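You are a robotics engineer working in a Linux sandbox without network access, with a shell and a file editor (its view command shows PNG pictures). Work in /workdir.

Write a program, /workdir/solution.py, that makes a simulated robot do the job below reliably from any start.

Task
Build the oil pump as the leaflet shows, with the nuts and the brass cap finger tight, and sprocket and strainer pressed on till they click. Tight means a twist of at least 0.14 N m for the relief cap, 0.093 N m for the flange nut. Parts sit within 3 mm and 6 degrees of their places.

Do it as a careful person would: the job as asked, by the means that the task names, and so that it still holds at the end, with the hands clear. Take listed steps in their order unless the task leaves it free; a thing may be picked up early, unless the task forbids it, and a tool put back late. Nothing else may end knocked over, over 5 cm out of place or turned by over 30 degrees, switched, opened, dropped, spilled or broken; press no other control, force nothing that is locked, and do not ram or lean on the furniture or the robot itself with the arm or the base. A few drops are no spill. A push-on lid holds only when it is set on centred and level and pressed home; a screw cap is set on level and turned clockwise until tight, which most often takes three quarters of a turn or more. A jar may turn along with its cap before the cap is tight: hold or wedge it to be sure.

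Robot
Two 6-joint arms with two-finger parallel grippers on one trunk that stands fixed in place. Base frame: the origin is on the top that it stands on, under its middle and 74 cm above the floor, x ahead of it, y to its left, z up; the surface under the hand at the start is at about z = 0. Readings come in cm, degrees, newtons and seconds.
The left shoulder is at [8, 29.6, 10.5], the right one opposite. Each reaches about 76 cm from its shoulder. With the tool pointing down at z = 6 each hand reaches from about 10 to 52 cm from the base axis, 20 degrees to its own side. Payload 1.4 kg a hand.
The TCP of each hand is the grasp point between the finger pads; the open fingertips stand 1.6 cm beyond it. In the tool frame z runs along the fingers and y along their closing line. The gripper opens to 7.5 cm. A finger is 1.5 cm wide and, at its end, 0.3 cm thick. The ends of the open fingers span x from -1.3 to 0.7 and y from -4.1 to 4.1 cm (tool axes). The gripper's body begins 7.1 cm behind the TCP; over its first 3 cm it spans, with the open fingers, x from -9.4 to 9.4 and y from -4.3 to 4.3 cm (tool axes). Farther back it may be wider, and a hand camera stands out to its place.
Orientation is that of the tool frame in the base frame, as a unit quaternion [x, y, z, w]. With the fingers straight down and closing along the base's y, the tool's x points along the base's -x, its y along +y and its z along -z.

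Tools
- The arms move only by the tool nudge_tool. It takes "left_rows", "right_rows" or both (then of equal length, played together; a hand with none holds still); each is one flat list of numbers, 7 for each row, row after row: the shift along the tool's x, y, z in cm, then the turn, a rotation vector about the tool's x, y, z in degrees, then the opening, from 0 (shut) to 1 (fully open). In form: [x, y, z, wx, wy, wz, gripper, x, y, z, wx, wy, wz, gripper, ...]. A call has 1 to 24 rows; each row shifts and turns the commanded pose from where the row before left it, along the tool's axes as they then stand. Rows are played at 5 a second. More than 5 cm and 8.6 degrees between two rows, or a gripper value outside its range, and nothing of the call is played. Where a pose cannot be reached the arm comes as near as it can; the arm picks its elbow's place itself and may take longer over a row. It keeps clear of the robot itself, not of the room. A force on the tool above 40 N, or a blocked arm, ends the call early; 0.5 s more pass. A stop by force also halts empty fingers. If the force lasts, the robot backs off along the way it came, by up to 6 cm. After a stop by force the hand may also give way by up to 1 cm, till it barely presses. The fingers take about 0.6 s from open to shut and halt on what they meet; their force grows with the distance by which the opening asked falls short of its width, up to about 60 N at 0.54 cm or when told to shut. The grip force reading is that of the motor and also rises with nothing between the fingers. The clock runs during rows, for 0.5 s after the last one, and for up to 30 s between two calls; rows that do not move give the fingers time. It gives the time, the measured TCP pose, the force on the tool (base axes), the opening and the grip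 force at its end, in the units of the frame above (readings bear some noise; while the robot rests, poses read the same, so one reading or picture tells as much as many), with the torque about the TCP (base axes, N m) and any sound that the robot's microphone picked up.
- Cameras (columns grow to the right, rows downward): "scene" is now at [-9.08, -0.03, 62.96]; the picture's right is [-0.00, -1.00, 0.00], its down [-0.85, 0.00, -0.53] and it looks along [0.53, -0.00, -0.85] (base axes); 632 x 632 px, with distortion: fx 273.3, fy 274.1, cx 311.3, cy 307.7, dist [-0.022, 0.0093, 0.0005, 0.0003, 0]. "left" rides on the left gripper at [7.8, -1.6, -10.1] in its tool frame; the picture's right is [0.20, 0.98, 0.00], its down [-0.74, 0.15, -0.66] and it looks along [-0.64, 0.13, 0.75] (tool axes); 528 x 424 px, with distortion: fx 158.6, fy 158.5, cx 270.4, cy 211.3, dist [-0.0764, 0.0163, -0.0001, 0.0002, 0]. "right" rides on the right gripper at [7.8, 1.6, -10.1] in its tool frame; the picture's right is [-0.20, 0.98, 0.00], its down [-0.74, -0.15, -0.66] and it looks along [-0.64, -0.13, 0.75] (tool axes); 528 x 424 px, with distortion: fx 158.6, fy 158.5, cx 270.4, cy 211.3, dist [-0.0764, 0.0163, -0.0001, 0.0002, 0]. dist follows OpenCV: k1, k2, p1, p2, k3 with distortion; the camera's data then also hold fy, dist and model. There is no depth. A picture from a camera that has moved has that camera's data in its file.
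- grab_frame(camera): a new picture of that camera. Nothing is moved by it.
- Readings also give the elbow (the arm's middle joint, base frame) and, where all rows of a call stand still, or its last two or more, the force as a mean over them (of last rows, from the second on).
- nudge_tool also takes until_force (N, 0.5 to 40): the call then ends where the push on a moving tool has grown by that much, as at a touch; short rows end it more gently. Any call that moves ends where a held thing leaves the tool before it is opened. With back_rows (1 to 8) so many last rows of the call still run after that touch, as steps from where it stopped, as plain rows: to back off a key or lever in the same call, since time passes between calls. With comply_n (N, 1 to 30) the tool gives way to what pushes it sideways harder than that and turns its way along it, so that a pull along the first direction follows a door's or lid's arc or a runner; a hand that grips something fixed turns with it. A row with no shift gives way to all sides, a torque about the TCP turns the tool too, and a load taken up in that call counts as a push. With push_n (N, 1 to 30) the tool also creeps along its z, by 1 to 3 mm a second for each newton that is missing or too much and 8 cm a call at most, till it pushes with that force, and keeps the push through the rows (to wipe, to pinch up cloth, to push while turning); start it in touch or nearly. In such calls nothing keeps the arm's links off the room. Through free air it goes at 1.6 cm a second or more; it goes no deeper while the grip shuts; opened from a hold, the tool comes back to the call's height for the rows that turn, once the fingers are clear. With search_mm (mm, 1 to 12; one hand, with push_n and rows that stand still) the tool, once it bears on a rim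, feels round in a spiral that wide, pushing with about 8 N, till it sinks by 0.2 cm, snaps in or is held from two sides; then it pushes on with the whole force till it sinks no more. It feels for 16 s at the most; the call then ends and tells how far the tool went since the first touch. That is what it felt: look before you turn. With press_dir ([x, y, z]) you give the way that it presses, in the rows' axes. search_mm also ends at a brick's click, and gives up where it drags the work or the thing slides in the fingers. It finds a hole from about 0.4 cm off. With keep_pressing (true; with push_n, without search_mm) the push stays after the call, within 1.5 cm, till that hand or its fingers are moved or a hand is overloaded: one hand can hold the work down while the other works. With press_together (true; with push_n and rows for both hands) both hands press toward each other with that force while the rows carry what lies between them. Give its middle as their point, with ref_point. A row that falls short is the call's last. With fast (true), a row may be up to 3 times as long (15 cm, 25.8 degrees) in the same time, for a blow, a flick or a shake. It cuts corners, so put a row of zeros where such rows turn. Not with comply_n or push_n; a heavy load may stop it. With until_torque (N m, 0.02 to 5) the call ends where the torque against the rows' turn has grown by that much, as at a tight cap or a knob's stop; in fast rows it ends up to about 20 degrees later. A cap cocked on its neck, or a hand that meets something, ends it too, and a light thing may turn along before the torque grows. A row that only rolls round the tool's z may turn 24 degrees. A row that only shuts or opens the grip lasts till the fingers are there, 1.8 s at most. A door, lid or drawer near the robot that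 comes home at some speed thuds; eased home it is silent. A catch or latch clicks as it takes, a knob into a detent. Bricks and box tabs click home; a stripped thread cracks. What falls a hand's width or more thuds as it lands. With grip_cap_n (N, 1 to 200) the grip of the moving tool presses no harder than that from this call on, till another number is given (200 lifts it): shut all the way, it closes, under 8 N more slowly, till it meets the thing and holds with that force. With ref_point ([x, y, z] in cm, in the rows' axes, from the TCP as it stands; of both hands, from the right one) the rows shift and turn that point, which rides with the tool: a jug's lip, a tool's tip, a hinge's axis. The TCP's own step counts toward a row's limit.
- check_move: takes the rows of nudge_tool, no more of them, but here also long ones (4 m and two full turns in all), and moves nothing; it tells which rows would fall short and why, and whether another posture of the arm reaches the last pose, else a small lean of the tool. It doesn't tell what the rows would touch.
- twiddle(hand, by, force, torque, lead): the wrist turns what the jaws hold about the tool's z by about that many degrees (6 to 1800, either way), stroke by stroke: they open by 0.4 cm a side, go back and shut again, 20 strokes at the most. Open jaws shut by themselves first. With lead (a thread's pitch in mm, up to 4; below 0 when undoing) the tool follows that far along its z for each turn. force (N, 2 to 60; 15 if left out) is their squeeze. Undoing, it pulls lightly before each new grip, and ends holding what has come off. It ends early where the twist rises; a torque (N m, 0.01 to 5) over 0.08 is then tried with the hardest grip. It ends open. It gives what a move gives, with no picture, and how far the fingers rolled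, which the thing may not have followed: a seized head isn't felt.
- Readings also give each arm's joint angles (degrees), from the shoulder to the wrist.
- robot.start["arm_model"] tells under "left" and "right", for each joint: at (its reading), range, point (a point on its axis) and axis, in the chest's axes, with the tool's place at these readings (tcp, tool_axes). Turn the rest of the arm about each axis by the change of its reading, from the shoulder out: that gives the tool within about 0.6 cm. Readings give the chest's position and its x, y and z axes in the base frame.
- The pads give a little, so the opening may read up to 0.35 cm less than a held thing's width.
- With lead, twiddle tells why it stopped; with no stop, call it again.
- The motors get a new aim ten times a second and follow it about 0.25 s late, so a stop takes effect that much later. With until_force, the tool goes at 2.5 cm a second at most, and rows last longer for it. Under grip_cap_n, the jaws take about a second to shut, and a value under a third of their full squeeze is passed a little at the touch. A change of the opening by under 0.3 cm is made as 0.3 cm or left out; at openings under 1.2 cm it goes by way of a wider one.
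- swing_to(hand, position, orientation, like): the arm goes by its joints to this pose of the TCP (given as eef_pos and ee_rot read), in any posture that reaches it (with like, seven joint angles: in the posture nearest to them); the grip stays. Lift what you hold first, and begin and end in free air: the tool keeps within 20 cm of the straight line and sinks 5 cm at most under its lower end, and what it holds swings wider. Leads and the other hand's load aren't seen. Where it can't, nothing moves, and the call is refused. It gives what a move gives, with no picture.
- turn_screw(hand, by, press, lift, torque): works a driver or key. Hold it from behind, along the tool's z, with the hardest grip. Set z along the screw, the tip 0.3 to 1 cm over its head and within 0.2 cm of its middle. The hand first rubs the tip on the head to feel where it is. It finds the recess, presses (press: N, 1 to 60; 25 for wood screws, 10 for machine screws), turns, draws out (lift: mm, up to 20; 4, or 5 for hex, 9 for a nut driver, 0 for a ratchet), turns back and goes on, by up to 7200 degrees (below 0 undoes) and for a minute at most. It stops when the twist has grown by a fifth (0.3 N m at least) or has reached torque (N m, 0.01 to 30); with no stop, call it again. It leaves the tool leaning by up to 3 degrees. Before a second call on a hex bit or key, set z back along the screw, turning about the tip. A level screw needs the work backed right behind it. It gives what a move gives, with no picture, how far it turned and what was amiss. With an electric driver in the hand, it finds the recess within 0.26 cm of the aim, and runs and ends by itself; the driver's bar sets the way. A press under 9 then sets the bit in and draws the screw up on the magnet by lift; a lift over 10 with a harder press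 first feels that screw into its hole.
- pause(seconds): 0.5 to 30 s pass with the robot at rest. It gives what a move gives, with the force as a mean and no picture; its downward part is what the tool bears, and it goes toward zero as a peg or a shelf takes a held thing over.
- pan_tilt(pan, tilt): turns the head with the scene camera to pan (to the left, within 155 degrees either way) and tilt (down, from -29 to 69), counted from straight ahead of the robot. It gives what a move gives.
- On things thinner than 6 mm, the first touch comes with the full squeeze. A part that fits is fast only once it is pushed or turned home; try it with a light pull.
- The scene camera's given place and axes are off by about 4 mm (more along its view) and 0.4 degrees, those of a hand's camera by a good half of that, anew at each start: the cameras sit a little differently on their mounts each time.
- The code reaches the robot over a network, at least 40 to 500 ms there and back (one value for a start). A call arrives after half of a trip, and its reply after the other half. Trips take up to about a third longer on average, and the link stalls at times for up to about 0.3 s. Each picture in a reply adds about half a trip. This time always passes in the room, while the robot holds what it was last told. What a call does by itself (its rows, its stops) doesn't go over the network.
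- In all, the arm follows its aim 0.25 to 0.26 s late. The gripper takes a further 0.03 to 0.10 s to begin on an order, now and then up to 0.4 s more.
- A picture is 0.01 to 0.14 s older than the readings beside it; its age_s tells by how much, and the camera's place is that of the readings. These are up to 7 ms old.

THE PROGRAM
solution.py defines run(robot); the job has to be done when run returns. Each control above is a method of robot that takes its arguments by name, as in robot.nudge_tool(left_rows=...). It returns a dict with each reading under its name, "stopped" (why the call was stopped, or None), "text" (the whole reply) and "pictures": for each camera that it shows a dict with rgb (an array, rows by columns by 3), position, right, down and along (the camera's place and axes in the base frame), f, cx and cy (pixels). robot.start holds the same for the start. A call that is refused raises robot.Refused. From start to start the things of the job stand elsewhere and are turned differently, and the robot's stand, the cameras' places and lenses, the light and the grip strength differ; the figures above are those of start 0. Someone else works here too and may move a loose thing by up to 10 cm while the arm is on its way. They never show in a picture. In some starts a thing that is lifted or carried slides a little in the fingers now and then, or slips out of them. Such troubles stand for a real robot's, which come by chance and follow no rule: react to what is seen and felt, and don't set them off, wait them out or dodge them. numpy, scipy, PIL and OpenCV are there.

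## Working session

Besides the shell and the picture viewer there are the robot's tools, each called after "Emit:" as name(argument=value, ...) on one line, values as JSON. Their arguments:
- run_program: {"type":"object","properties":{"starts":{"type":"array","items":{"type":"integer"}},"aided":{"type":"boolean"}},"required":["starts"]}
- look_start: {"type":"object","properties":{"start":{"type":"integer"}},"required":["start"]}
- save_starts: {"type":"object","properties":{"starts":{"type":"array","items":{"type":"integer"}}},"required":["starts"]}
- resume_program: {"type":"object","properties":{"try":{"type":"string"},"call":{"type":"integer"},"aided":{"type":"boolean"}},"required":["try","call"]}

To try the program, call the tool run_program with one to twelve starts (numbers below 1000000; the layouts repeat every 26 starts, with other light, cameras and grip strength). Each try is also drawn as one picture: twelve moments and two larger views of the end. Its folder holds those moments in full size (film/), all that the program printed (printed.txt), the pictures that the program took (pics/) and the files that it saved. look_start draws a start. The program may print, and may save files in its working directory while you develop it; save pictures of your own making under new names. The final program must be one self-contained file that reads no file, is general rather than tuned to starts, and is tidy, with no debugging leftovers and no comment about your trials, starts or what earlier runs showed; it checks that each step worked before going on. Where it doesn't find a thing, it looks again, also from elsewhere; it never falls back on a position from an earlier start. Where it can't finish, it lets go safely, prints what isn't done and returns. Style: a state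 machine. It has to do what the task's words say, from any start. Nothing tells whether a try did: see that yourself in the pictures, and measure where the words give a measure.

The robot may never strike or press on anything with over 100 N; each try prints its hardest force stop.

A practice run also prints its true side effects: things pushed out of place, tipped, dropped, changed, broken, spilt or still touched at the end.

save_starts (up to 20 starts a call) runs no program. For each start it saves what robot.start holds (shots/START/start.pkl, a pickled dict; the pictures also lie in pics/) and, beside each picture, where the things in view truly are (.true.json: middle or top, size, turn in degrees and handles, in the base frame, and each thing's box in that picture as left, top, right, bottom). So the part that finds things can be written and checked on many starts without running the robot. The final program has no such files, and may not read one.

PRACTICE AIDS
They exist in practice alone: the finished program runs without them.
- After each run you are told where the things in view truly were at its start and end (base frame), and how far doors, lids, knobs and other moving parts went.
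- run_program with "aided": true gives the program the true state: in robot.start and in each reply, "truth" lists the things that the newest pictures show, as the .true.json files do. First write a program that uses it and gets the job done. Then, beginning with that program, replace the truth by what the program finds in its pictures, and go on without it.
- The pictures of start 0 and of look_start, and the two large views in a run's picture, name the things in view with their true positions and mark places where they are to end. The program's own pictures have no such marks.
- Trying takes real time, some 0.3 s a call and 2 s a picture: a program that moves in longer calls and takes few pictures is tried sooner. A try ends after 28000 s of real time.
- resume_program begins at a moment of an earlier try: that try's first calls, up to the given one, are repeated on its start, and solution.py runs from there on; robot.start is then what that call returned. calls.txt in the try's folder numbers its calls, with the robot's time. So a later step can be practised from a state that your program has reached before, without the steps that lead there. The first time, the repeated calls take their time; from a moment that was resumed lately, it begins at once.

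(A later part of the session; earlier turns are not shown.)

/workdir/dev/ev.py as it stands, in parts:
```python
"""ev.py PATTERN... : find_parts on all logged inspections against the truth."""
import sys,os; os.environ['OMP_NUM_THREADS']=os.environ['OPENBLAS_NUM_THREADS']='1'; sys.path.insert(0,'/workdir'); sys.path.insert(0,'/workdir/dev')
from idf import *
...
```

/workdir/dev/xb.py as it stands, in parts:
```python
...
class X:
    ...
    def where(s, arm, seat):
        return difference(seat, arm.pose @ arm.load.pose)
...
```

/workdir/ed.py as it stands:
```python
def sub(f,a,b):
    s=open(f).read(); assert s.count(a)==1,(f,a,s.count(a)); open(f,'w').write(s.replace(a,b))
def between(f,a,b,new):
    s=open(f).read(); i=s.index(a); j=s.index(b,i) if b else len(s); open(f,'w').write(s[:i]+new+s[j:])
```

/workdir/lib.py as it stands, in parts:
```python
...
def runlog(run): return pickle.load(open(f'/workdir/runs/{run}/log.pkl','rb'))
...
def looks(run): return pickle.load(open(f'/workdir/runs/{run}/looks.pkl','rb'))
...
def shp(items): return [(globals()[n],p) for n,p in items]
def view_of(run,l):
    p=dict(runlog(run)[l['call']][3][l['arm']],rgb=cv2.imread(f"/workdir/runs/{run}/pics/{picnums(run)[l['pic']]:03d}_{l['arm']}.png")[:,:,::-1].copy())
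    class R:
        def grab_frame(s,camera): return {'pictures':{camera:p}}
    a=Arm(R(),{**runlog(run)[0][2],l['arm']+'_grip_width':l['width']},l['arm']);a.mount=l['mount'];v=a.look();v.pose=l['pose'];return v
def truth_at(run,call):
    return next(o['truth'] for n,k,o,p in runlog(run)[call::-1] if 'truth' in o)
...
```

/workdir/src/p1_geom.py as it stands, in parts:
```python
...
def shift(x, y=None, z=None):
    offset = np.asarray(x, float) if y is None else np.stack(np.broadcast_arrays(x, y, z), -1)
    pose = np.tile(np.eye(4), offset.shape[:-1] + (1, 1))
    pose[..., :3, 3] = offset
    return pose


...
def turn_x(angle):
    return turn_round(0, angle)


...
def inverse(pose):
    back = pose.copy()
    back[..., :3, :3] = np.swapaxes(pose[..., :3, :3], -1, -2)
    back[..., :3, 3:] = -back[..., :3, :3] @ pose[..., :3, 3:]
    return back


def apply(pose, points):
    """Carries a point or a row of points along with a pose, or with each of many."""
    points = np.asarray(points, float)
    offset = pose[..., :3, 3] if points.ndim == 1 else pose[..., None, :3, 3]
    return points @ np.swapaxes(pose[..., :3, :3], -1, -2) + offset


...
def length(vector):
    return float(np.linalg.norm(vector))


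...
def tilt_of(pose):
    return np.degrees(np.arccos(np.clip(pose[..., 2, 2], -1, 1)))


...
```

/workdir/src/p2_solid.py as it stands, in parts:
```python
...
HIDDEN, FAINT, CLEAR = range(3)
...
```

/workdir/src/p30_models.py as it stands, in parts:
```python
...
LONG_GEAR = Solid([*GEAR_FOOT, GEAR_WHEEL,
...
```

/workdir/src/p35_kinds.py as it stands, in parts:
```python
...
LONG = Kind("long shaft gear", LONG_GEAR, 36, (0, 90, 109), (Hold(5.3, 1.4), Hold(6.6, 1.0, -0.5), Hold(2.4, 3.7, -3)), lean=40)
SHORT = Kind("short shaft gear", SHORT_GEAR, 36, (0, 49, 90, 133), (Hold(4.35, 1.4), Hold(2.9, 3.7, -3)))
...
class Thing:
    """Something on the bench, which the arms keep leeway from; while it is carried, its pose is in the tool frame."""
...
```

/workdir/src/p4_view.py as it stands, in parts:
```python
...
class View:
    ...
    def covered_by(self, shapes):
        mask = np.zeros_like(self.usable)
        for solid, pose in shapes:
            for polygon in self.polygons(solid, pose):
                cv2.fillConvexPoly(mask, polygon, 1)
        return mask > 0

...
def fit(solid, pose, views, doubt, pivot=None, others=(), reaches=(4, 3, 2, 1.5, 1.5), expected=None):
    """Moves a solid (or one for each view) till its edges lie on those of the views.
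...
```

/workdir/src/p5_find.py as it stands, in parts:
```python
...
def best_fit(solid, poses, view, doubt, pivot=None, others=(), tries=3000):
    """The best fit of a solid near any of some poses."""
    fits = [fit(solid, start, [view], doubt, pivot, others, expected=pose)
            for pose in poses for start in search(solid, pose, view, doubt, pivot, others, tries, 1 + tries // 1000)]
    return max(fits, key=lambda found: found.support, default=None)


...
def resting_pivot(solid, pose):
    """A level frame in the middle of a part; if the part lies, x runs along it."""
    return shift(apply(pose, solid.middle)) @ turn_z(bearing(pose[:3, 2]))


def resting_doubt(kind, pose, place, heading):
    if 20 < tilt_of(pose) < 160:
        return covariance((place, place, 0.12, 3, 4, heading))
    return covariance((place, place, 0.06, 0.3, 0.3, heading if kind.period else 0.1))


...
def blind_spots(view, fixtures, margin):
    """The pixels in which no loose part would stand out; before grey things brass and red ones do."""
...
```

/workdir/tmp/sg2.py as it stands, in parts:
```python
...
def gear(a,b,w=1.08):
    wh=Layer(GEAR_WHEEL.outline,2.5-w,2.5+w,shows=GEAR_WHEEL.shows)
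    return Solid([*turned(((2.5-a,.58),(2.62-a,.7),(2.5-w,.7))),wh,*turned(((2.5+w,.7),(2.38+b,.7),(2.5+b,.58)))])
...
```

View /workdir/tmp/v.png

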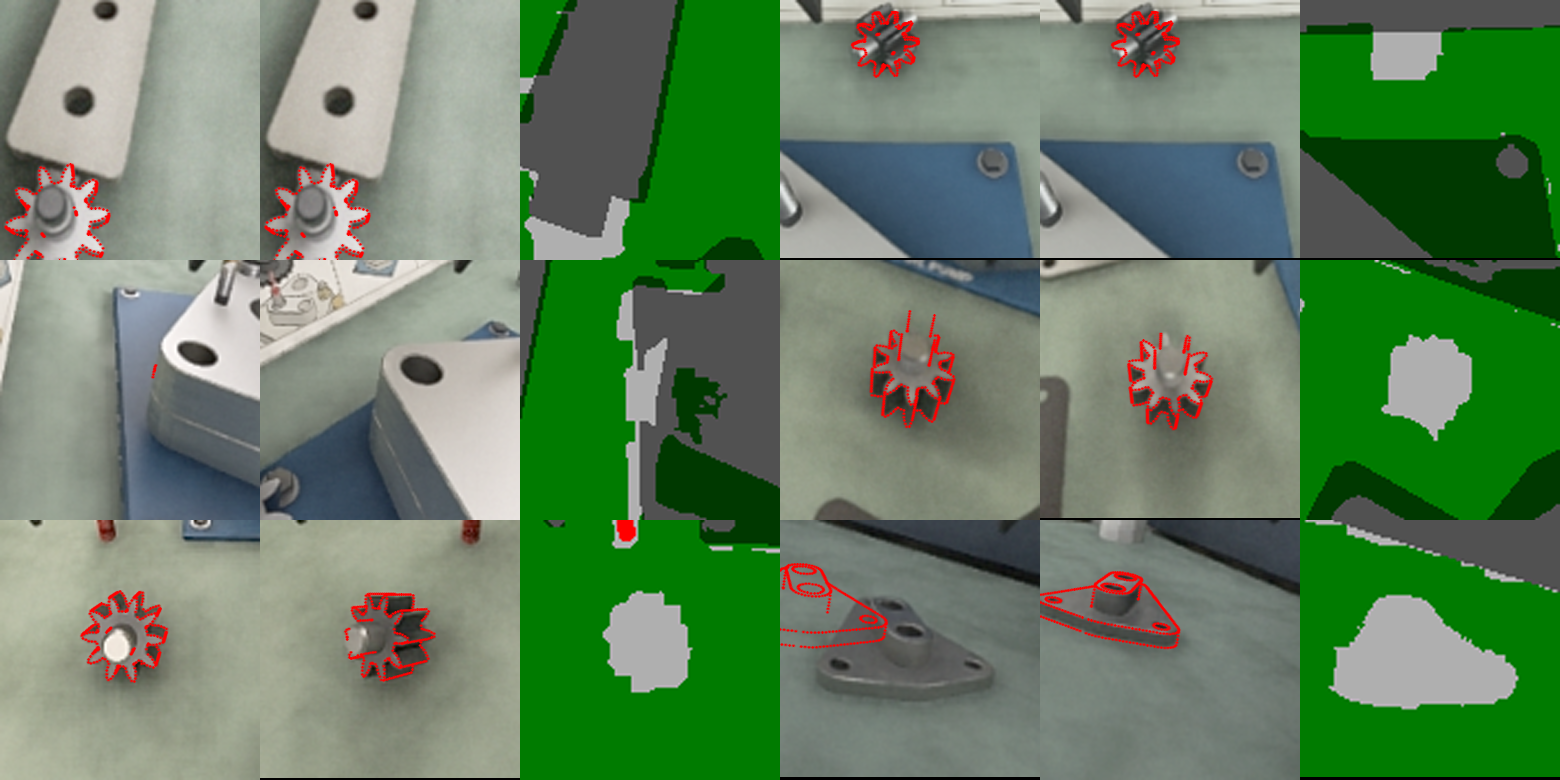

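```bash
cd /workdir && cat src/p4_view.py && cat lib.py | head -80
```

```text
# ---------------------------------------------------------------------------
# Pictures, and fitting shapes to the edges in them
# ---------------------------------------------------------------------------

EDGE_CONTRAST = 5.0
DIRECTIONS = 12


class View:
    """A picture with its camera; pose takes the camera's frame to the base frame."""

    def __init__(self, picture):
        self.rgb = np.asarray(picture["rgb"])
        self.image = cv2.GaussianBlur(self.rgb.astype(np.float32), (0, 0), 0.6)
        self.image *= np.clip(150 / np.percentile(self.image[:len(self.image) * 3 // 5], 70), 0.8, 1.8)
        self.focal = np.array([picture["f"], picture.get("fy", picture["f"])])
        self.centre = np.array([picture["cx"], picture["cy"]]) - 0.5
        self.lens = np.array(picture.get("dist", np.zeros(5)), float)
        axes = np.column_stack([picture["right"], picture["down"], picture["along"]])
        self.pose = shift(picture["position"])
        self.pose[:3, :3] = Rotation.from_matrix(axes).as_matrix()
        self.usable = np.zeros(self.rgb.shape[:2], np.uint8)
        self.usable[3:-3, 3:-3] = 1

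    @property
    def eye(self):
        return self.pose[:3, 3]

    def project(self, points):
        local = (np.asarray(points, float) - self.eye) @ self.pose[:3, :3]
        depth = np.maximum(local[..., 2], 1e-3)
        x, y = (np.clip(local[..., k] / depth, -4, 4) for k in (0, 1))
        k1, k2, p1, p2, k3 = self.lens
        r2 = x * x + y * y
        gain = 1 + r2 * (k1 + r2 * (k2 + r2 * k3))
        bent = np.stack([x * gain + 2 * p1 * x * y + p2 * (r2 + 2 * x * x),
                         y * gain + p1 * (r2 + 2 * y * y) + 2 * p2 * x * y], -1)
        return bent * self.focal + self.centre

    def rays(self, pixels):
        flat = ((np.asarray(pixels, float) - self.centre) / self.focal).reshape(-1, 1, 2)
        flat = cv2.undistortPointsIter(flat, np.eye(3), self.lens, None, None, (cv2.TERM_CRITERIA_COUNT, 30, 0))
        return unit(np.c_[flat[:, 0], np.ones(len(flat))]) @ self.pose[:3, :3].T

    def on_level(self, pixels, height):
        rays = self.rays(pixels)
        return self.eye + rays * ((height - self.eye[2]) / np.minimum(rays[:, 2:], -1e-3))

    def places(self, height):
        """For every pixel the point that it shows at a height."""
        high, wide = self.usable.shape
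        rows, columns = combinations(np.arange(1.5, high, 4), np.arange(1.5, wide, 4))
        return cv2.resize(self.on_level(np.c_[columns, rows], height).reshape(len(set(rows)), -1, 3), (wide, high))

    def sample(self, pixels, image=None, smooth=cv2.INTER_LINEAR):
        """Values of an image at pixels, which are given as an array of two dimensions or three."""
        image = self.image if image is None else image
        grid = np.asarray(pixels, np.float32)
        if grid.size == 0:
            return np.zeros(grid.shape[:-1] + image.shape[2:], image.dtype)
        values = cv2.remap(image, grid.reshape(len(grid), -1, 2), None, smooth)
        return values.reshape(grid.shape[:-1] + image.shape[2:])

    def shows(self, pixels):
        return self.sample(pixels, self.usable, cv2.INTER_NEAREST) > 0

    @cached_property
    def colours(self):
        """How much greyer (less green), warmer (red against blue) and lighter each pixel is than the bench."""
        red, green, blue = np.moveaxis(np.log(self.image + 6), -1, 0)
        colours = np.stack([(red + blue) / 2 - green, red - blue, green], -1)
        bench = (np.abs(colours[..., 0] + 0.14) < 0.06) & (np.abs(colours[..., 1]) < 0.35) & (green > 4.2)
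        return colours - (np.median(colours[bench], 0) if bench.sum() > 2000 else np.float32((-0.13, 0, 4.9)))

    @cached_property
    def foreground(self):
        """For each pixel the colour of the part that it may show, or -1 for the bare bench or the blue plate."""
        soft = cv2.GaussianBlur(np.log(self.image + 25), (0, 0), 0.7)
        slope = np.hypot(*(contrast(cv2.Scharr(soft, -1, *order, scale=1 / 32)) for order in ((1, 0), (0, 1))))
        edges = slope > 0.022 + 3 * np.percentile(slope[self.usable > 0], 25)
        greyer, warmer, lighter = np.moveaxis(cv2.GaussianBlur(self.colours, (0, 0), 1), -1, 0)
        blue = warmer < -0.45
        marked = ~grown(~grown(edges, 2), 3) & ~grown(blue, 3)
        marked |= ~blue & ((np.abs(greyer) > 0.065) | (warmer > 0.3) | (lighter < -1.1))
        holes, _ = ndimage.label(~marked)
        marked |= np.bincount(holes.ravel())[holes] < 150
        colour = np.where(warmer < 0.4, GREY, np.where(greyer > 0.3 * warmer, RED, BRASS))
        return np.where(marked, colour, -1)

    def polygons(self, solid, pose):
        """Convex polygons, in whole pixels, that together cover a solid."""
        points = apply(pose, np.vstack(solid.pieces))
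        ahead = unit(points - self.eye) @ self.pose[:3, 2] > 0.3
        pixels = np.round(self.project(points)).astype(np.int32)
        piece = np.repeat(np.arange(len(solid.pieces)), [len(piece) for piece in solid.pieces])
        return [cv2.convexHull(pixels[ahead & (piece == number)]) for number in np.unique(piece[ahead])]

    def covered_by(self, shapes):
        mask = np.zeros_like(self.usable)
        for solid, pose in shapes:
            for polygon in self.polygons(solid, pose):
                cv2.fillConvexPoly(mask, polygon, 1)
        return mask > 0

    def leave_out(self, centres, radii):
        """Marks the pixels that some balls cover as not usable."""
        for centre, radius in zip(centres, radii):
            if (centre - self.eye) @ self.pose[:3, 2] > radius:
                rim = apply(shift(centre) @ turn(turn_between(UP, unit(centre - self.eye))),
                            np.c_[circle(1.1 * radius, corners=12), np.zeros(12)])
                cv2.fillConvexPoly(self.usable, cv2.convexHull(self.project(rim).clip(-9999, 9999).astype(np.int32)), 0)

    @cached_property
    def edge_distances(self):
        """For each of the directions, every pixel's distance from an edge whose normal points that way."""
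        soft = cv2.GaussianBlur(self.image, (0, 0), 0.6)
        dx, dy = (cv2.Scharr(soft, -1, *order, scale=1 / 32) for order in ((1, 0), (0, 1)))
        xx, yy = contrast(dx) ** 2, contrast(dy) ** 2
        angle = np.arctan2(contrast(dx + dy) ** 2 - xx - yy, xx - yy) / 2
        size = np.sqrt(xx + yy) * 100
        edges = cv2.Canny((size * np.cos(angle)).astype(np.int16), (size * np.sin(angle)).astype(np.int16),
                          70 * EDGE_CONTRAST, 130 * EDGE_CONTRAST, L2gradient=True) > 0
        sector = angle / np.pi * DIRECTIONS
        maps = [edges & (np.abs(wrap(sector - k, DIRECTIONS)) < 1.2) for k in range(DIRECTIONS)]
        maps = np.stack([cv2.distanceTransform((~m).astype(np.uint8), cv2.DIST_L2, 3) for m in maps])
        return np.minimum(maps, 100)


class Outline:
    """The edges of a solid as one view should show them."""

    def __init__(self, view, solid, pose, others=()):
        index = solid.edges_seen_from(apply(inverse(pose), view.eye))
        self.whole = len(index)
        index = index[view.shows(view.project(apply(pose, solid.points[index])))]
        for other, other_pose in others:
            back = inverse(other_pose)
            index = index[~other.hides(apply(back @ pose, solid.points[index]), apply(back, view.eye))]
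        self.view, self.index = view, index
        self.points, self.along, self.dark_on_left = solid.points[index], solid.along[index], solid.dark_on_left[index]

    def place(self, pose):
        """The points in the base frame, their pixels, and the edges' directions and normals there."""
        points = apply(pose, self.points)
        pixels = self.view.project(points)
        along = unit(self.view.project(points + 0.02 * self.along @ pose[:3, :3].T) - pixels)
        return points, pixels, along, along[:, ::-1] * (1, -1)

    def measure(self, pose, reach):
        """Looks across each edge for the picture's edge.

        Gives the points, the pixels that each moves across its edge per cm, the way
        to the edge in pixels, and a weight that is zero where there is none.
        """
        points, pixels, along, normals = self.place(pose)
        offsets = np.arange(-reach - 1.5, reach + 1.51, 0.5)
        lines = pixels[:, None] + offsets[:, None] * normals[:, None]
        profile = sum(self.view.sample(lines + side * along[:, None], smooth=cv2.INTER_CUBIC)
                      for side in (-0.8, 0, 0.8)) / 3
        change = profile[:, 2:] - profile[:, :-2]
        slope = contrast(change) * self.view.shows(lines[:, 1:-1])
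        before, here, after = slope[:, :-2], slope[:, 1:-1], slope[:, 2:]
        strength = here ** 2 / (here ** 2 + EDGE_CONTRAST ** 2)
        peaks = (here > before) & (here >= after) & (before > 0) & (after > 0)
        peaks[self.dark_on_left] &= change[self.dark_on_left, 1:-1].sum(-1) < 0
        merit = peaks * strength * here ** 0.3 * np.exp(-0.7 * (offsets[2:-2] / reach) ** 2)
        best = np.arange(len(points)), merit.argmax(1)
        bend = np.minimum(before[best] - 2 * here[best] + after[best], -1e-6)
        way = offsets[2:-2][best[1]] + 0.25 * np.clip((before[best] - after[best]) / bend, -1, 1)
        gain = np.stack([np.sum((self.view.project(points + step) - pixels) * normals, 1) / 0.01
                         for step in np.eye(3) * 0.01], 1)
        return points, gain, way, strength[best] * peaks[best]


def contrast(change):
    """The size of a colour difference, with hue counted more than brightness."""
    grey = change.mean(-1)
    return np.sqrt(grey ** 2 + 2.0 * np.sum((change - grey[..., None]) ** 2, -1))


def grown(mask, pixels):
    return cv2.dilate(mask.astype(np.uint8), np.ones((2 * pixels + 1,) * 2, np.uint8)) > 0


def covariance(doubt):
    return np.asarray(doubt, float) if np.ndim(doubt) == 2 else np.diag(np.square(doubt))


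@dataclass
class Fit:
    pose: np.ndarray
    support: float
    count: int
    doubt: np.ndarray


def fit(solid, pose, views, doubt, pivot=None, others=(), reaches=(4, 3, 2, 1.5, 1.5), expected=None):
    """Moves a solid (or one for each view) till its edges lie on those of the views.

    doubt tells how far it may be off the expected pose: along the axes of pivot in cm,
    then about them in degrees, or as a covariance. support is the share of its edges found.
    """
    shapes = solid if isinstance(solid, list) else [solid] * len(views)
    expected = pose if expected is None else expected
    pivot = shift(expected[:3, 3]) if pivot is None else pivot
    back = inverse(pivot)
    stiffness = np.linalg.inv(covariance(doubt))
    information, support, count = stiffness, 0.0, 0
    for round_, reach in enumerate(reaches):
        if round_ % 2 == 0:
            outlines = [Outline(view, shape, pose, others) for view, shape in zip(views, shapes)]
            outlines = [outline for outline in outlines if len(outline.points) > 3]
        if not outlines:
            return Fit(pose, 0.0, 0, covariance(doubt))
        measured = [outline.measure(pose, reach) for outline in outlines]
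        points, gain, way, weight = (np.concatenate(column) for column in zip(*measured))
        gain = gain @ pivot[:3, :3]
        slopes = np.c_[gain, np.radians(np.cross(apply(back, points), gain))]
        strayed = straying(pivot, pose @ inverse(expected) @ pivot)
        step = np.zeros(6)
        for scale in np.array([1.0, 0.6, 0.4, 0.3, 0.3]) * reach:
            trust = weight / (1 + ((way - slopes @ step) / scale) ** 2) ** 2 / max(1.0, reach / 2) ** 2
            information = slopes.T @ (slopes * trust[:, None]) + stiffness
            step = np.linalg.solve(information, slopes.T @ (trust * way) - stiffness @ strayed)
        pose = pivot @ shift(step[:3]) @ turn(step[3:]) @ back @ pose
        support, count = float(np.mean(weight * np.exp(-((way - slopes @ step) / 0.9) ** 2))), len(way)
    return Fit(pose, support, count, np.linalg.inv(information))


def search(solid, pose, view, doubt, pivot=None, others=(), tries=3000, keep=4):
    """The few distinct poses, within about twice the doubt, whose edges lie nearest to those of the view."""
    outline = Outline(view, solid, pose, others)
    if len(outline.points) < 4:
        return [pose]
    random = np.random.default_rng(0)
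    pivot = shift(pose[:3, 3]) if pivot is None else pivot
    local = inverse(pivot) @ pose
    some = random.permutation(len(outline.points))[:120]
    ends = apply(local, np.r_[outline.points[some], outline.points[some] + 0.05 * outline.along[some]])
    limit = np.array(view.usable.shape[::-1]) - 1

    def distances(steps):
        turns = pivot[:3, :3] @ Rotation.from_rotvec(steps[:, 3:], degrees=True).as_matrix()
        placed = ends @ turns.transpose(0, 2, 1) + apply(pivot, steps[:, :3])[:, None]
        pixels, ahead = np.split(view.project(placed), 2, axis=1)
        along = ahead - pixels
        sector = np.round(np.arctan2(-along[..., 0], along[..., 1]) / np.pi * DIRECTIONS).astype(int)
        cell = np.clip(np.round(pixels).astype(int), 0, limit)
        return pixels, view.edge_distances[sector % DIRECTIONS, cell[..., 1], cell[..., 0]]

    scale = np.linalg.cholesky(covariance(doubt)).T
    steps = random.normal(size=(tries, 6)) @ scale
    pixels, gaps = distances(steps)
    scatter = float(np.median(np.linalg.norm(pixels - pixels.mean(0), axis=-1)))
    for share, survivors in ((0.3, 30), (0.15, 16), (0.07, 8), (0.0, keep)):
        tolerance = max(1.2, share * scatter)
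        merit = np.mean(1 / (1 + (gaps / tolerance) ** 2), 1)
        best = []
        while len(best) < survivors and merit.max() > 0:
            best.append(merit.argmax())
            merit[np.abs(pixels[:, :12] - pixels[best[-1], :12]).mean((1, 2)) < max(1.0, tolerance / 3)] = 0
        steps = steps[best]
        if share:
            brood = np.repeat(steps, tries // 3 // len(steps), 0)
            steps = np.r_[steps, brood + random.normal(size=brood.shape) @ scale * share]
            pixels, gaps = distances(steps)
    return [pivot @ shift(step[:3]) @ turn(step[3:]) @ local for step in steps]
import glob
from tools import *
for f in sorted(glob.glob('/workdir/src/p[0-9]*.py')):
    exec(compile(open(f).read(),f,'exec'))
def draw(view,items,scale=3,margin=12,others=(),box=None,g=.7):
    px=[]
    for i,(s,T) in enumerate(items):
        o=Outline(view,s,T,[it for j,it in enumerate(items) if j!=i]+list(others)); px.append(o.place(T)[1])
    allp=np.vstack(px)
    H,W=view.rgb.shape[:2]
    if box is None:
        if len(allp)==0: allp=np.array([[0,0],[W,H]])
        lo=np.maximum(allp.min(0)-margin,0).astype(int);hi=np.minimum(allp.max(0)+margin,[W,H]).astype(int)
    else: lo,hi=np.maximum(np.array(box[:2]),0).astype(int),np.minimum(np.array(box[2:]),[W,H]).astype(int)
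    if scale>20: scale=scale/max(hi-lo)
    im=cv2.resize(gam(view.rgb[lo[1]:hi[1],lo[0]:hi[0]],g),None,fx=scale,fy=scale,interpolation=cv2.INTER_CUBIC)
    cols=[(255,0,0),(0,255,255),(255,255,0),(255,0,255),(0,255,0)]
    for i,p in enumerate(px):
        for u in (p-lo+.5)*scale-.5: cv2.circle(im,(int(round(u[0]*8)),int(round(u[1]*8))),6,cols[i%5],-1,cv2.LINE_AA,3)
    return im if H==632 else im[::-1,::-1].copy()
from scipy.spatial import cKDTree
def bundle(build,P,free,obs,rounds=(3,2,2,1.5,1.5),verbose=True):
    """obs: list of dict(view,pose,doubt,pivot,expected,others,key)"""
    P=dict(P)
    for reach in rounds:
        M={}
        for key in {k for o in obs for k in o.get('keys',[None])}:
            bb=(lambda p: build(p,key)) if key is not None else build
            S=bb(P);D=[]
            for k in free:
                S2=bb({**P,k:P[k]+.02})
                d,i=cKDTree(np.c_[S2.points,S2.along*2,S2.faces[0]*.2]).query(np.c_[S.points,S.along*2,S.faces[0]*.2])
                e=S2.points[i]-S.points;e-=S2.along[i]*np.sum(e*S2.along[i],1)[:,None];e/=.02
                e[np.linalg.norm(e,axis=1)>2]=0;D.append(e)
            M[key]=S,np.stack(D,-1)
        H=np.eye(len(free))*100;g=np.zeros(len(free));sup=[]
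        for o in obs:
            vs=o.get('views') or [o['view']];SD=[M[k] for k in o.get('keys',[None]*len(vs))]
            f=fit([x[0] for x in SD],o['pose'],vs,o['doubt'],o.get('pivot'),o.get('others',()),reaches=(reach+1,reach),expected=o['expected']);o['pose']=f.pose;o['support']=f.support;sup.append(f.support)
            ols=[(Outline(v,S,f.pose,o.get('others',())),D) for v,(S,D) in zip(vs,SD)];ols=[x for x in ols if len(x[0].index)>4]
            if not ols: continue
            pts,gain,way,w,DD=(np.concatenate(c) for c in zip(*[ol.measure(f.pose,reach)+(D[ol.index],) for ol,D in ols]))
            w=w/(1+(way/(.4*reach))**2)**2
            pv=o.get('pivot'); pv=shift(o['expected'][:3,3]) if pv is None else pv
            gl=gain@pv[:3,:3];A=np.c_[gl,np.radians(np.cross(apply(inverse(pv),pts),gl))];B=np.einsum('ni,nik->nk',gain@f.pose[:3,:3],DD)
            K=np.diag(1/np.square(o['doubt']));st=inverse(pv)@f.pose@inverse(o['expected'])@pv;st=np.r_[st[:3,3],turn_of(st)]
            Haa=A.T@(A*w[:,None])+K;Hab=A.T@(B*w[:,None])
            H+=B.T@(B*w[:,None])-Hab.T@np.linalg.solve(Haa,Hab);g+=B.T@(w*way)-Hab.T@np.linalg.solve(Haa,A.T@(w*way)-K@st)
        st=np.linalg.solve(H,g)
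        for k,s in zip(free,st): P[k]=round(float(P[k]+np.clip(s,-.2,.2)),3)
        if verbose: print(reach,np.mean(sup).round(3),np.abs(st).max().round(3),end=' | ')
    print()
    return P
def toolpose(o,h):
    T=shift(o[h+'_eef_pos']);T[:3,:3]=Rot.from_quat(o[h+'_ee_rot']).as_matrix();return T
def mount0(h):
    sg=1 if h=='right' else -1
    T=shift(7.8,1.6*sg,-10.1);r=unit([-.203*sg,.979,0]);a=unit([-.643,-.1333*sg,.7543]);T[:3,:3]=Rot.from_matrix(np.c_[r,np.cross(a,r),a]).as_matrix();return T
def calib_mount(h,V):
    vs=[];ss=[]
    for k,c,o in V:
        v=View(c);v.pose=mount0(h);v.usable[268:]=0;vs.append(v);ss.append(fingers(round(o[h+'_grip_width'],1)))
    f=fit(ss,np.eye(4),vs,[.17,.17,.17,.12,.12,.12],shift(v.eye),reaches=(6,5,3,2,1.5,1.5))
    return inverse(f.pose)@mount0(h)
def mask_own(v,M,w):
    keep=v.pose;v.pose=M;v.usable[258:]=0
    for sg in (-1,1):
        for k in range(3):
            P=[(x,sg*(w/2+y),z) for z,b,f,i,o in FINGER[k:k+2] for x in (b,f) for y in (i,o)]
            if k==0: P+=[(.7,sg*(w/2+y),-6.5) for y in (.3,2.5)]
            cv2.fillConvexPoly(v.usable,cv2.convexHull(np.round(v.project(np.array(P))).astype(np.int32)),0)
    v.usable=cv2.erode(v.usable,np.ones((3,3),np.uint8));v.pose=keep
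def handview(k,c,o,M):
    v=View(c);v.pose=toolpose(o,k)@M[k];mask_own(v,M[k],o[k+'_grip_width']);return v
def survey_run(s): return ('008' if s<12 else '009' if s<24 else '010')+f'_start{s}'
def all_truth(run):
    out=[]
    for n,kw,o,P in pickle.load(open(f'runs/{run}/log.pkl','rb')):
        for t in o.get('truth',[]):
            if not any(u['name']==t['name'] and length(np.subtract(u['centre'],t['centre']))<1 for u in out): out.append(t)
```

```bash
cd /workdir && sed -n 80,140p lib.py; ls runs | tr '\n' ' ' | sed 's/_start/_/g'
```

```text
            if not any(u['name']==t['name'] and length(np.subtract(u['centre'],t['centre']))<1 for u in out): out.append(t)
    return out
def closeups(run):
    out={}
    for n,rgb,pose,us,f,c,l,T in pickle.load(open(f'runs/{run}/close.pkl','rb')):
        v=View(dict(rgb=rgb,f=f[0],fy=f[1],cx=c[0]+.5,cy=c[1]+.5,dist=l,position=pose[:3,3],right=pose[:3,0],down=pose[:3,1],along=pose[:3,2]));v.usable=us
        out.setdefault(n,(T,[]))[1].append(v)
    return out
def lookat(v,p,rad,n=250,g=.7):
    a=unit(p-v.eye);r=unit(np.cross(a,UP));d=np.cross(a,r);u=np.linspace(-rad,rad,n)
    return gam(np.clip(v.sample(v.project(p+u[None,:,None]*r+u[:,None,None]*d),v.rgb,cv2.INTER_CUBIC),0,255),g)
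def mkview(t):
    rgb,pose,us,f,c,l=t
    v=View(dict(rgb=rgb,f=f[0],fy=f[1],cx=c[0]+.5,cy=c[1]+.5,dist=l,position=pose[:3,3],right=pose[:3,0],down=pose[:3,1],along=pose[:3,2]));v.usable=us.copy();return v
def insp(d):
    B,l,o=pickle.load(open(d+'/insp.pkl','rb'));return B,l,[(mkview(v),a,p,t) for v,a,p,t in o]
@lru_cache(None)
def runlog(run): return pickle.load(open(f'/workdir/runs/{run}/log.pkl','rb'))
@lru_cache(None)
def looks(run): return pickle.load(open(f'/workdir/runs/{run}/looks.pkl','rb'))
@lru_cache(None)
def picnums(run): return sorted({int(f.split('/')[-1].split('_')[0]) for f in glob.glob(f'/workdir/runs/{run}/pics/*.png')})
def look_at(run,call): return next(l for l in looks(run) if l['call']>=call)
def shp(items): return [(globals()[n],p) for n,p in items]
def view_of(run,l):
    p=dict(runlog(run)[l['call']][3][l['arm']],rgb=cv2.imread(f"/workdir/runs/{run}/pics/{picnums(run)[l['pic']]:03d}_{l['arm']}.png")[:,:,::-1].copy())
    class R:
        def grab_frame(s,camera): return {'pictures':{camera:p}}
    a=Arm(R(),{**runlog(run)[0][2],l['arm']+'_grip_width':l['width']},l['arm']);a.mount=l['mount'];v=a.look();v.pose=l['pose'];return v
def truth_at(run,call):
    return next(o['truth'] for n,k,o,p in runlog(run)[call::-1] if 'truth' in o)
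def around(v,point,r=5,size=300,items=(),others=()):
    c=v.project(np.array(point,float));w=max(12,r*v.focal[0]/length(point-v.eye))*1.2
    return draw(v,list(items) or [(NUT,shift(500,0,0))],size,box=(*(c-w),*(c+w)),others=others)
003_5 004_5 005_5 006_5 007_5 008_0 008_1 008_10 008_11 008_2 008_3 008_4 008_5 008_6 008_7 008_8 008_9 009_12 009_13 009_14 009_15 009_16 009_17 009_18 009_19 009_20 009_21 009_22 009_23 010_24 010_25 011_12 011_16 011_17 011_20 011_5 011_6 011_8 011_9 012_5 013_5 014_12 014_5 014_8 015_12 015_5 015_8 016_10 016_12 016_5 016_8 017_10 017_12 017_8 018_10 018_26 018_29 018_30 018_35 018_39 018_44 018_47 018_50 018_51 019_13 019_2 019_6 019_9 020_52 020_53 020_59 020_62 020_63 020_70 020_71 020_74 020_76 020_77 021_0 
```

```bash
cd /workdir && cat > dev/tw.py <<'E'
import sys,os; os.environ['OMP_NUM_THREADS']=os.environ['OPENBLAS_NUM_THREADS']='1'; sys.path.insert(0,'/workdir')
from lib import *
cv2.setNumThreads(1)
def one(run):
    L=looks(run);out=[]
    for i,l in enumerate(L):
        if l['by'][-1]!='take' or l['todo']<10 or L[i-1]['by'][-1]=='take' or L[i+1]['by'][-1]!='take': continue
        ls=L[i-2:i+2];vs=[view_of(run,x) for x in ls];sh=shp(l['fixed'])
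        tcp=(ls[-1]['pose']@inverse(l['mount']))[:3,3]
        for solid,pose in shp(ls[-1]['loose']):
            if solid not in (LONG_GEAR,SHORT_GEAR) or length(apply(pose,solid.middle)-tcp)>7: continue
            kind=LONG if solid is LONG_GEAR else SHORT;gear=Thing(solid,pose,kind)
            ts=[t for t in truth_at(run,l['call']) if 'gear' in t['name'] and length(t['centre']-gear.middle)<2.5]
            if not ts: continue
            t=ts[0]
            flipped = gear.pose @ shift(0, 0, GEAR_WHEEL.low + GEAR_WHEEL.high) @ turn_x(180)
            twins = [(k, p) for k in (LONG, SHORT) for p in (gear.pose, flipped) if min(abs(tilt_of(p) - tilt) for tilt in k.tilts) < 22]
            good=[k.name==t['name'] and abs(tilt_of(p)-t['tilt'])<25 for k,p in twins]
            if sum(good)!=1 or len(twins)<2: continue
            pivot=resting_pivot(*gear.shape);E=[];S=[]
            for view in vs:
                seen = best_fit(gear.solid, [gear.pose], view, resting_doubt(gear.kind, gear.pose, 0.3, 2), pivot, sh, 1000)
                fits = [fit(k.solid, seen.pose @ inverse(gear.pose) @ p, [view], (0.1, 0.1, 0.1, 2, 2, 2), pivot, sh,(2, 1.5, 1.5)) for k, p in twins]
                E.append([(f.support-.47)*f.count for f in fits])
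                votes=np.where(view.foreground>=0,1,-1)*~blind_spots(view,sh,.3)
                S.append([votes[view.covered_by([(k.solid,f.pose)])].sum()*(length(view.eye-gear.middle)/view.focal[0])**2 for (k,p),f in zip(twins,fits)])
            g=good.index(True);E=np.array(E);S=np.array(S)
            for j,(k,p) in enumerate(twins):
                if j!=g: out.append((run,l['call'],t['name'][:5],t['tilt'],k.name[:5],round(float(tilt_of(p))),(E[:,g]-E[:,j]).round().astype(int).tolist(),(S[:,g]-S[:,j]).round(1).tolist()))
    return out
from multiprocessing import Pool
R=sum(Pool(2).map(one,[d.split('/')[1] for d in sorted(glob.glob('runs/0[12][890]*/looks.pkl'))],1),[])
for r in sorted(R,key=lambda r:r[2:5]): print(*r)
E
time python3 dev/tw.py | sed 's/_start/_/; s/, / /g'
```

```text
019_13 92 long  0 short 0 [12 14 19 18] [2.8 3.3 2.3 2.1]
019_2 91 long  0 short 0 [13 12 12 13] [3.2 3.7 2.4 1.8]
019_6 91 long  0 short 0 [5 11 11 9] [1.9 1.5 2.6 2.9]
019_9 281 long  0 short 0 [9 12 3 -1] [1.7 0.8 -0.0 -0.1]
019_9 297 long  0 short 0 [9 20 5 8] [1.6 1.3 0.3 0.0]
020_53 187 long  0 short 0 [11 14 10 11] [2.0 1.2 2.7 2.8]
020_59 104 long  0 short 0 [15 6 8 8] [2.0 1.8 1.8 2.2]
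020_62 90 long  0 short 0 [8 13 8 6] [1.7 0.3 0.6 1.1]
020_63 139 long  0 short 0 [6 9 8 8] [0.7 1.2 0.2 -0.0]
020_70 152 long  0 short 0 [10 5 8 9] [2.1 2.0 1.6 2.2]
020_70 282 long  0 short 0 [4 10 8 9] [2.0 1.9 1.7 2.1]
020_71 82 long  0 short 0 [10 14 5 8] [2.4 3.0 2.9 3.1]
020_74 93 long  0 short 0 [9 16 13 18] [3.3 3.8 3.2 2.4]
020_76 101 long  0 short 0 [9 2 2 3] [1.8 0.0 2.5 2.7]
020_77 93 long  0 short 0 [12 16 13 16] [1.9 1.8 2.5 2.8]
019_13 140 short 0 long  0 [2 1 9 10] [1.6 1.1 1.2 1.8]
019_6 136 short 0 long  0 [12 4 17 18] [2.5 0.8 3.4 3.5]
019_6 152 short 0 long  0 [8 9 15 13] [2.4 0.6 3.3 3.3]
019_9 343 short 0 long  0 [5 3 5 9] [2.3 1.8 2.0 2.5]
020_53 255 short 0 long  0 [8 9 11 11] [2.5 2.0 2.9 3.3]
020_63 181 short 0 long  0 [10 9 8 8] [1.9 1.9 0.8 0.9]
020_71 130 short 0 long  0 [10 12 7 14] [2.2 2.3 1.9 1.4]
020_74 142 short 0 long  0 [7 12 6 12] [2.5 2.3 2.0 2.6]
020_76 149 short 0 long  0 [5 8 4 5] [2.4 2.0 1.9 1.4]
020_77 137 short 0 long  0 [15 6 13 15] [3.1 -2.5 0.4 1.0]
019_2 169 short 133 short 46 [-20 -19 -7 2] [0.1 -0.1 -0.2 0.3]
real	0m25.925s
user	0m46.210s
sys	0m1.329s
```

```bash
cd /workdir && grep -n -i -B1 -A6 "gear" src/p30_models.py | head -50; cat src/p2_solid.py | sed -n 1,167p
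```

```text
1-# ---------------------------------------------------------------------------
2:# The pump. Its frame lies on the bench under the middle between the gears, with
3-# x toward the relief valve; each part's frame lies at its foot, on its axis.
4-# ---------------------------------------------------------------------------
5-
6-WORKPLACE, BENCH_TOP = np.array([56.0, 35.0]), np.array([66.0, 41.0])
7-SHAFTS = ((-1.6, 0.0), (1.6, 0.0))
8-STUDS = ((-5.2, 0.0), (2.4, 3.5), (2.4, -3.5))
--
40-
41:GEAR_WHEEL = Layer(toothed(10, ((1.2, 0.21), (1.55, 0.2), (1.91, 0.07))), 1.42, 3.58, shows=(FAINT, CLEAR, FAINT))
42:GEAR_FOOT = turned(((0, 0.58), (0.12, 0.7), (1.42, 0.7)))
43:LONG_GEAR = Solid([*GEAR_FOOT, GEAR_WHEEL,
44-                   *turned(((3.58, 0.7), (5.7, 0.7), (5.8, 0.6), (5.8, 0.49), (7.28, 0.49), (7.4, 0.37)))])
45:SHORT_GEAR = Solid([*GEAR_FOOT, GEAR_WHEEL, *turned(((3.58, 0.7), (4.68, 0.7), (4.8, 0.58)))])
46-COVER = Solid([
47-    Layer(hull(*(circle(1.07, *stud) for stud in STUDS), *(circle(2.55, *shaft) for shaft in SHAFTS)), 0, COVER_PLATE),
48-    Layer(hull(*(circle(1.16, *shaft) for shaft in SHAFTS)), COVER_PLATE, 2.2, shows=(FAINT, CLEAR, FAINT)),
49-    *(bore(circle(0.47, *stud), 0, COVER_PLATE) for stud in STUDS),
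50-    *(bore(circle(0.74, *shaft), 0, 2.2) for shaft in SHAFTS)], 0.2)
51-NUT = Solid([*turned(((0, 0.85), (0.1, 0.85), (0.26, 0.72))),
# ---------------------------------------------------------------------------
# Shapes: stacks of prisms and cones that know their own edges
# ---------------------------------------------------------------------------

def circle(radius, x=0.0, y=0.0, corners=36):
    angles = np.arange(corners) * 2 * np.pi / corners
    return np.c_[x + radius * np.cos(angles), y + radius * np.sin(angles)]


def rectangle(width, depth, x=0.0, y=0.0):
    return np.array([(-1, -1), (1, -1), (1, 1), (-1, 1)]) * (width / 2, depth / 2) + (x, y)


def hull(*outlines):
    points = np.vstack(outlines)
    return points[ConvexHull(points).vertices]


def toothed(teeth, flank):
    """The outline of a wheel; flank lists (radius, half width) from a tooth's root to its tip."""
    tooth = [(r, -w, 0) for r, w in flank] + [(r, w, 0) for r, w in flank[::-1]]
    return np.vstack([apply(turn_z(360 * k / teeth), tooth)[:, :2] for k in range(teeth)])


HIDDEN, FAINT, CLEAR = range(3)


@dataclass
class Layer:
    """An outline drawn from height low to high; a convex one may end there in another outline, head.

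    shows tells how well the lower rim, the upper rim and the corners between them can be seen:
    a faint edge counts only where it borders on the background.
    """
    outline: np.ndarray
    low: float
    high: float
    head: np.ndarray = None
    hole: bool = False
    shows: tuple = (CLEAR, CLEAR, CLEAR)

    def rings(self):
        head = self.outline if self.head is None else self.head
        return [np.c_[ring, np.full(len(ring), z)] for ring, z in ((self.outline, self.low), (head, self.high))]

    def shell(self):
        """Points on the walls, no more than a few cm apart."""
        rings = np.linspace(*self.rings(), 2 + int((self.high - self.low) / 3))
        turned_on = np.roll(rings, -1, 1)
        return np.linspace(rings, turned_on, 1 + int(np.abs(turned_on - rings).max() / 3), False).reshape(-1, 3)

    def walls(self):
        foot, head = self.rings()
        return unit(np.cross(np.roll(foot, -1, 0) - foot, head - foot))


def bore(outline, low, high):
    return Layer(outline, low, high, hole=True, shows=(CLEAR if low == 0 else HIDDEN, CLEAR, HIDDEN))


def turned(profile, x=0.0, y=0.0):
    """The layers of a round piece, from its profile as (height, radius) pairs."""
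    return [Layer(circle(r0, x, y), z0, z1, None if r0 == r1 else circle(r1, x, y), shows=(FAINT, FAINT, FAINT))
            for (z0, r0), (z1, r1) in zip(profile, profile[1:]) if z1 > z0]


class Solid:
    """Layers, each added to or bored out of those before; band is (low, high, radius) of a dark ring on it."""
    CELL = 0.04
    CREASE = math.cos(math.radians(40))

    def __init__(self, layers, spacing=0.15, band=None):
        self.spacing = spacing
        self.pieces = [layer.shell() for layer in layers if not layer.hole]
        corners = np.vstack(self.pieces)
        self.corners = corners[ConvexHull(corners).vertices]
        self.least, self.most = corners.min(0), corners.max(0)
        self.middle, self.radius = (self.least + self.most) / 2, length(self.most - self.least) / 2
        self.layers = [(layer, self._inside_test(layer)) for layer in layers]
        samples = [edge for layer in layers for edge in self._edges(layer, spacing)]
        points, along, first, second, shows = (np.concatenate(column) for column in zip(*samples))
        around = [self.contains(points + 0.08 * (a * unit(first + second) + b * unit(first - second)))
                  for a, b in ((1, 0), (-1, 0), (0, 1), (0, -1))]
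        sharp = np.sum(first * second, 1) < self.CREASE
        real = (~around[0] & around[1]) & (shows != HIDDEN) & ~(sharp & (around[2] != around[3]))
        samples = [[column[real] for column in (points, along, first, second, sharp & (shows == CLEAR), ~real)]]
        for height, sign in zip(band or (), (1, -1)):
            out, always = np.c_[circle(1), np.zeros(36)], np.ones(36, bool)
            samples.append((out * band[2] + height * UP, sign * np.cross(UP, out), out, out, always, always))
        self.points, self.along, *self.faces, self.clear, self.dark_on_left = map(np.concatenate, zip(*samples))

    def _inside_test(self, layer):
        if layer.head is not None:
            walls = layer.walls()
            offsets = np.sum(walls * layer.rings()[0], 1)
            return lambda points: np.all(points @ walls.T < offsets, 1)
        size = np.ceil((self.most - self.least)[:2] / self.CELL).astype(int) + 2
        corners = np.round((layer.outline - self.least[:2]) / self.CELL * 16).astype(np.int32)
        mask = cv2.fillPoly(np.zeros(size[::-1], np.uint8), [corners], 1, shift=4).T > 0
        return lambda points: mask[tuple(np.round((points[:, :2] - self.least[:2]) / self.CELL).astype(int).T)]

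    @staticmethod
    def _edges(layer, spacing):
        """Yields points on edges, with the edge's direction, its two faces' normals and how it shows."""
        foot, head = layer.rings()
        walls = layer.walls() * (-1 if layer.hole else 1)
        for shows, ring, normal in zip(layer.shows, (foot, head), (-UP, UP)):
            sides = np.roll(ring, -1, 0) - ring
            ends = np.r_[0, np.cumsum(np.linalg.norm(sides, axis=1))]
            number = max(16, int(ends[-1] / spacing))
            marks = (np.arange(number) + 0.5) * ends[-1] / number
            side = np.searchsorted(ends, marks) - 1
            along = unit(sides[side])
            for sign in (1, -1):
                yield (ring[side] + along * (marks - ends[side])[:, None], along, walls[side],
                       np.tile(sign * normal, (number, 1)), np.full(number, shows))
        number = int(np.linalg.norm(head - foot, axis=1).max() / spacing)
        for k in range(number):
            yield (foot + (head - foot) * (k + 0.5) / number, unit(head - foot), walls, np.roll(walls, 1, 0),
                   np.full(len(foot), layer.shows[2]))

    def contains(self, points):
        result = np.zeros(points.shape[:-1], bool)
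        near = np.all((points > self.least) & (points < self.most), axis=-1)
        points = points[near]
        inside = np.zeros(len(points), bool)
        for layer, test in self.layers:
            level = np.flatnonzero((points[:, 2] >= layer.low) & (points[:, 2] < layer.high))
            inside[level[test(points[level])]] = not layer.hole
        result[near] = inside
        return result

    def hides(self, points, eye):
        """Which of the points the solid hides from the eye (all in the solid's frame)."""
        rays = eye - points
        reach = np.linalg.norm(rays, axis=1)
        rays = rays / reach[:, None] + 1e-9
        a, b = (self.least - points) / rays, (self.most - points) / rays
        enter = np.maximum(np.minimum(a, b).max(1), 0.1)
        leave = np.minimum(np.maximum(a, b).min(1), reach)
        crossing = np.flatnonzero(leave > enter)
        steps = enter[crossing, None] + (leave - enter)[crossing, None] * np.linspace(0.02, 1, 36) ** 1.5
        hidden = np.zeros(len(points), bool)
        hidden[crossing] = self.contains(points[crossing, None] + steps[..., None] * rays[crossing, None]).any(1)
        return hidden

    def edges_seen_from(self, eye):
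        first, second = (np.sum(face * (eye - self.points), 1) > 0 for face in self.faces)
        index = np.flatnonzero((first != second) | (self.clear & first))
        lifted = self.points[index] + 0.07 * unit(self.faces[0][index] + self.faces[1][index])
        return index[~self.hides(lifted, eye)]

    @cached_property
    def _distance_field(self):
        cell = max(0.08, (self.most - self.least).max() / 100)
        origin = self.least - 1.5 + cell / 2
        axes = [np.arange(low, high + 1.5, cell) for low, high in zip(origin, self.most)]
        outside = ~self.contains(np.stack(np.meshgrid(*axes, indexing="ij"), -1))
        return origin, cell, (ndimage.distance_transform_edt(outside) - 0.5) * cell

    def distance(self, points):
        """How far points in the solid's frame are from it, at the least."""
        origin, cell, distances = self._distance_field
        cells = (points - origin) / cell
        nearest = np.clip(cells, 0, np.array(distances.shape) - 1)
        within = distances[tuple(np.moveaxis(np.round(nearest).astype(int), -1, 0))]
        return np.sign(within) * np.hypot(within, np.linalg.norm(cells - nearest, axis=-1) * cell)
```

```bash
cd /workdir && python3 - <<'E'
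from ed import *
sub('src/p30_models.py','1.42, 3.58, shows=(FAINT, CLEAR, FAINT))','1.42, 3.58, shows=(CLEAR, CLEAR, FAINT))')
f='dev/tw.py'
sub(f,"good=[k.name==t['name'] and abs(tilt_of(p)-t['tilt'])<25 for k,p in twins]","""good=[k.name==t['name'] and abs(tilt_of(p)-t['tilt'])<25 for k,p in twins]
            if sum(good)==2:
                end=[u for n,kw,o,P in runlog(run)[l['call']:l['call']+60] for u in o.get('truth',[]) if u['name']==t['name'] and u['tilt']%180<8][:1]
                if end: good=[g and (p is gear.pose)==(end[0]['tilt']<90) for g,(k,p) in zip(good,twins)]
            if t['tilt']<10: continue
            if sum(good)!=1: print(run,l['call'],t,good)""")
E
sed -i "s/0\[12\]\[890\]\*/0[12]*/" dev/tw.py; time python3 dev/tw.py | sed 's/_start/_/; s/, / /g' | cut -c1-250
```

```text
020_59 149 short 90 long  89 [20 17 -1 0] [4.6 2.5 0.0 -0.1]
020_59 149 short 90 long  91 [12 5 0 0] [0.0 -0.1 0.0 0.0]
020_62 134 short 90 long  88 [19 27 20 30] [5.0 4.5 3.3 3.2]
020_62 134 short 90 long  92 [21 28 25 20] [0.4 1.6 0.8 0.7]
020_70 282 short 90 long  91 [19 16 16 20] [4.2 4.0 3.3 2.8]
020_70 282 short 90 long  89 [25 8 19 24] [-0.1 0.2 -0.2 -0.0]
020_70 325 short 90 long  90 [16 27 -2 -1] [4.9 4.0 0.0 0.0]
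020_70 325 short 90 long  90 [16 30 1 0] [0.3 2.7 0.0 -0.0]
020_70 574 short 90 long  95 [20 16 29 29] [5.0 6.3 3.1 3.0]
020_70 574 short 90 long  85 [22 15 26 28] [0.9 0.6 1.9 1.4]
020_70 669 short 90 long  94 [19 17 26 25] [4.6 4.6 3.0 3.1]
020_70 669 short 90 long  86 [20 13 21 23] [0.4 0.4 1.5 1.7]
020_59 149 short 90 short 89 [3 6 3 1] [-0.0 0.4 0.0 -0.1]
020_62 134 short 90 short 92 [12 10 13 0] [0.4 0.9 0.2 0.3]
020_70 282 short 90 short 89 [11 1 10 14] [-0.2 0.2 -0.1 -0.0]
020_70 325 short 90 short 90 [6 13 1 0] [0.3 0.7 0.0 -0.0]
020_70 574 short 90 short 85 [8 7 -1 2] [0.7 0.5 -0.2 -0.0]
020_70 669 short 90 short 86 [4 4 -5 1] [0.2 0.4 -0.3 0.0]
019_2 169 short 133 short 46 [2 3 6 11] [0.0 -0.1 -0.1 0.3]
real	0m12.294s
user	0m16.059s
sys	0m0.729s
```

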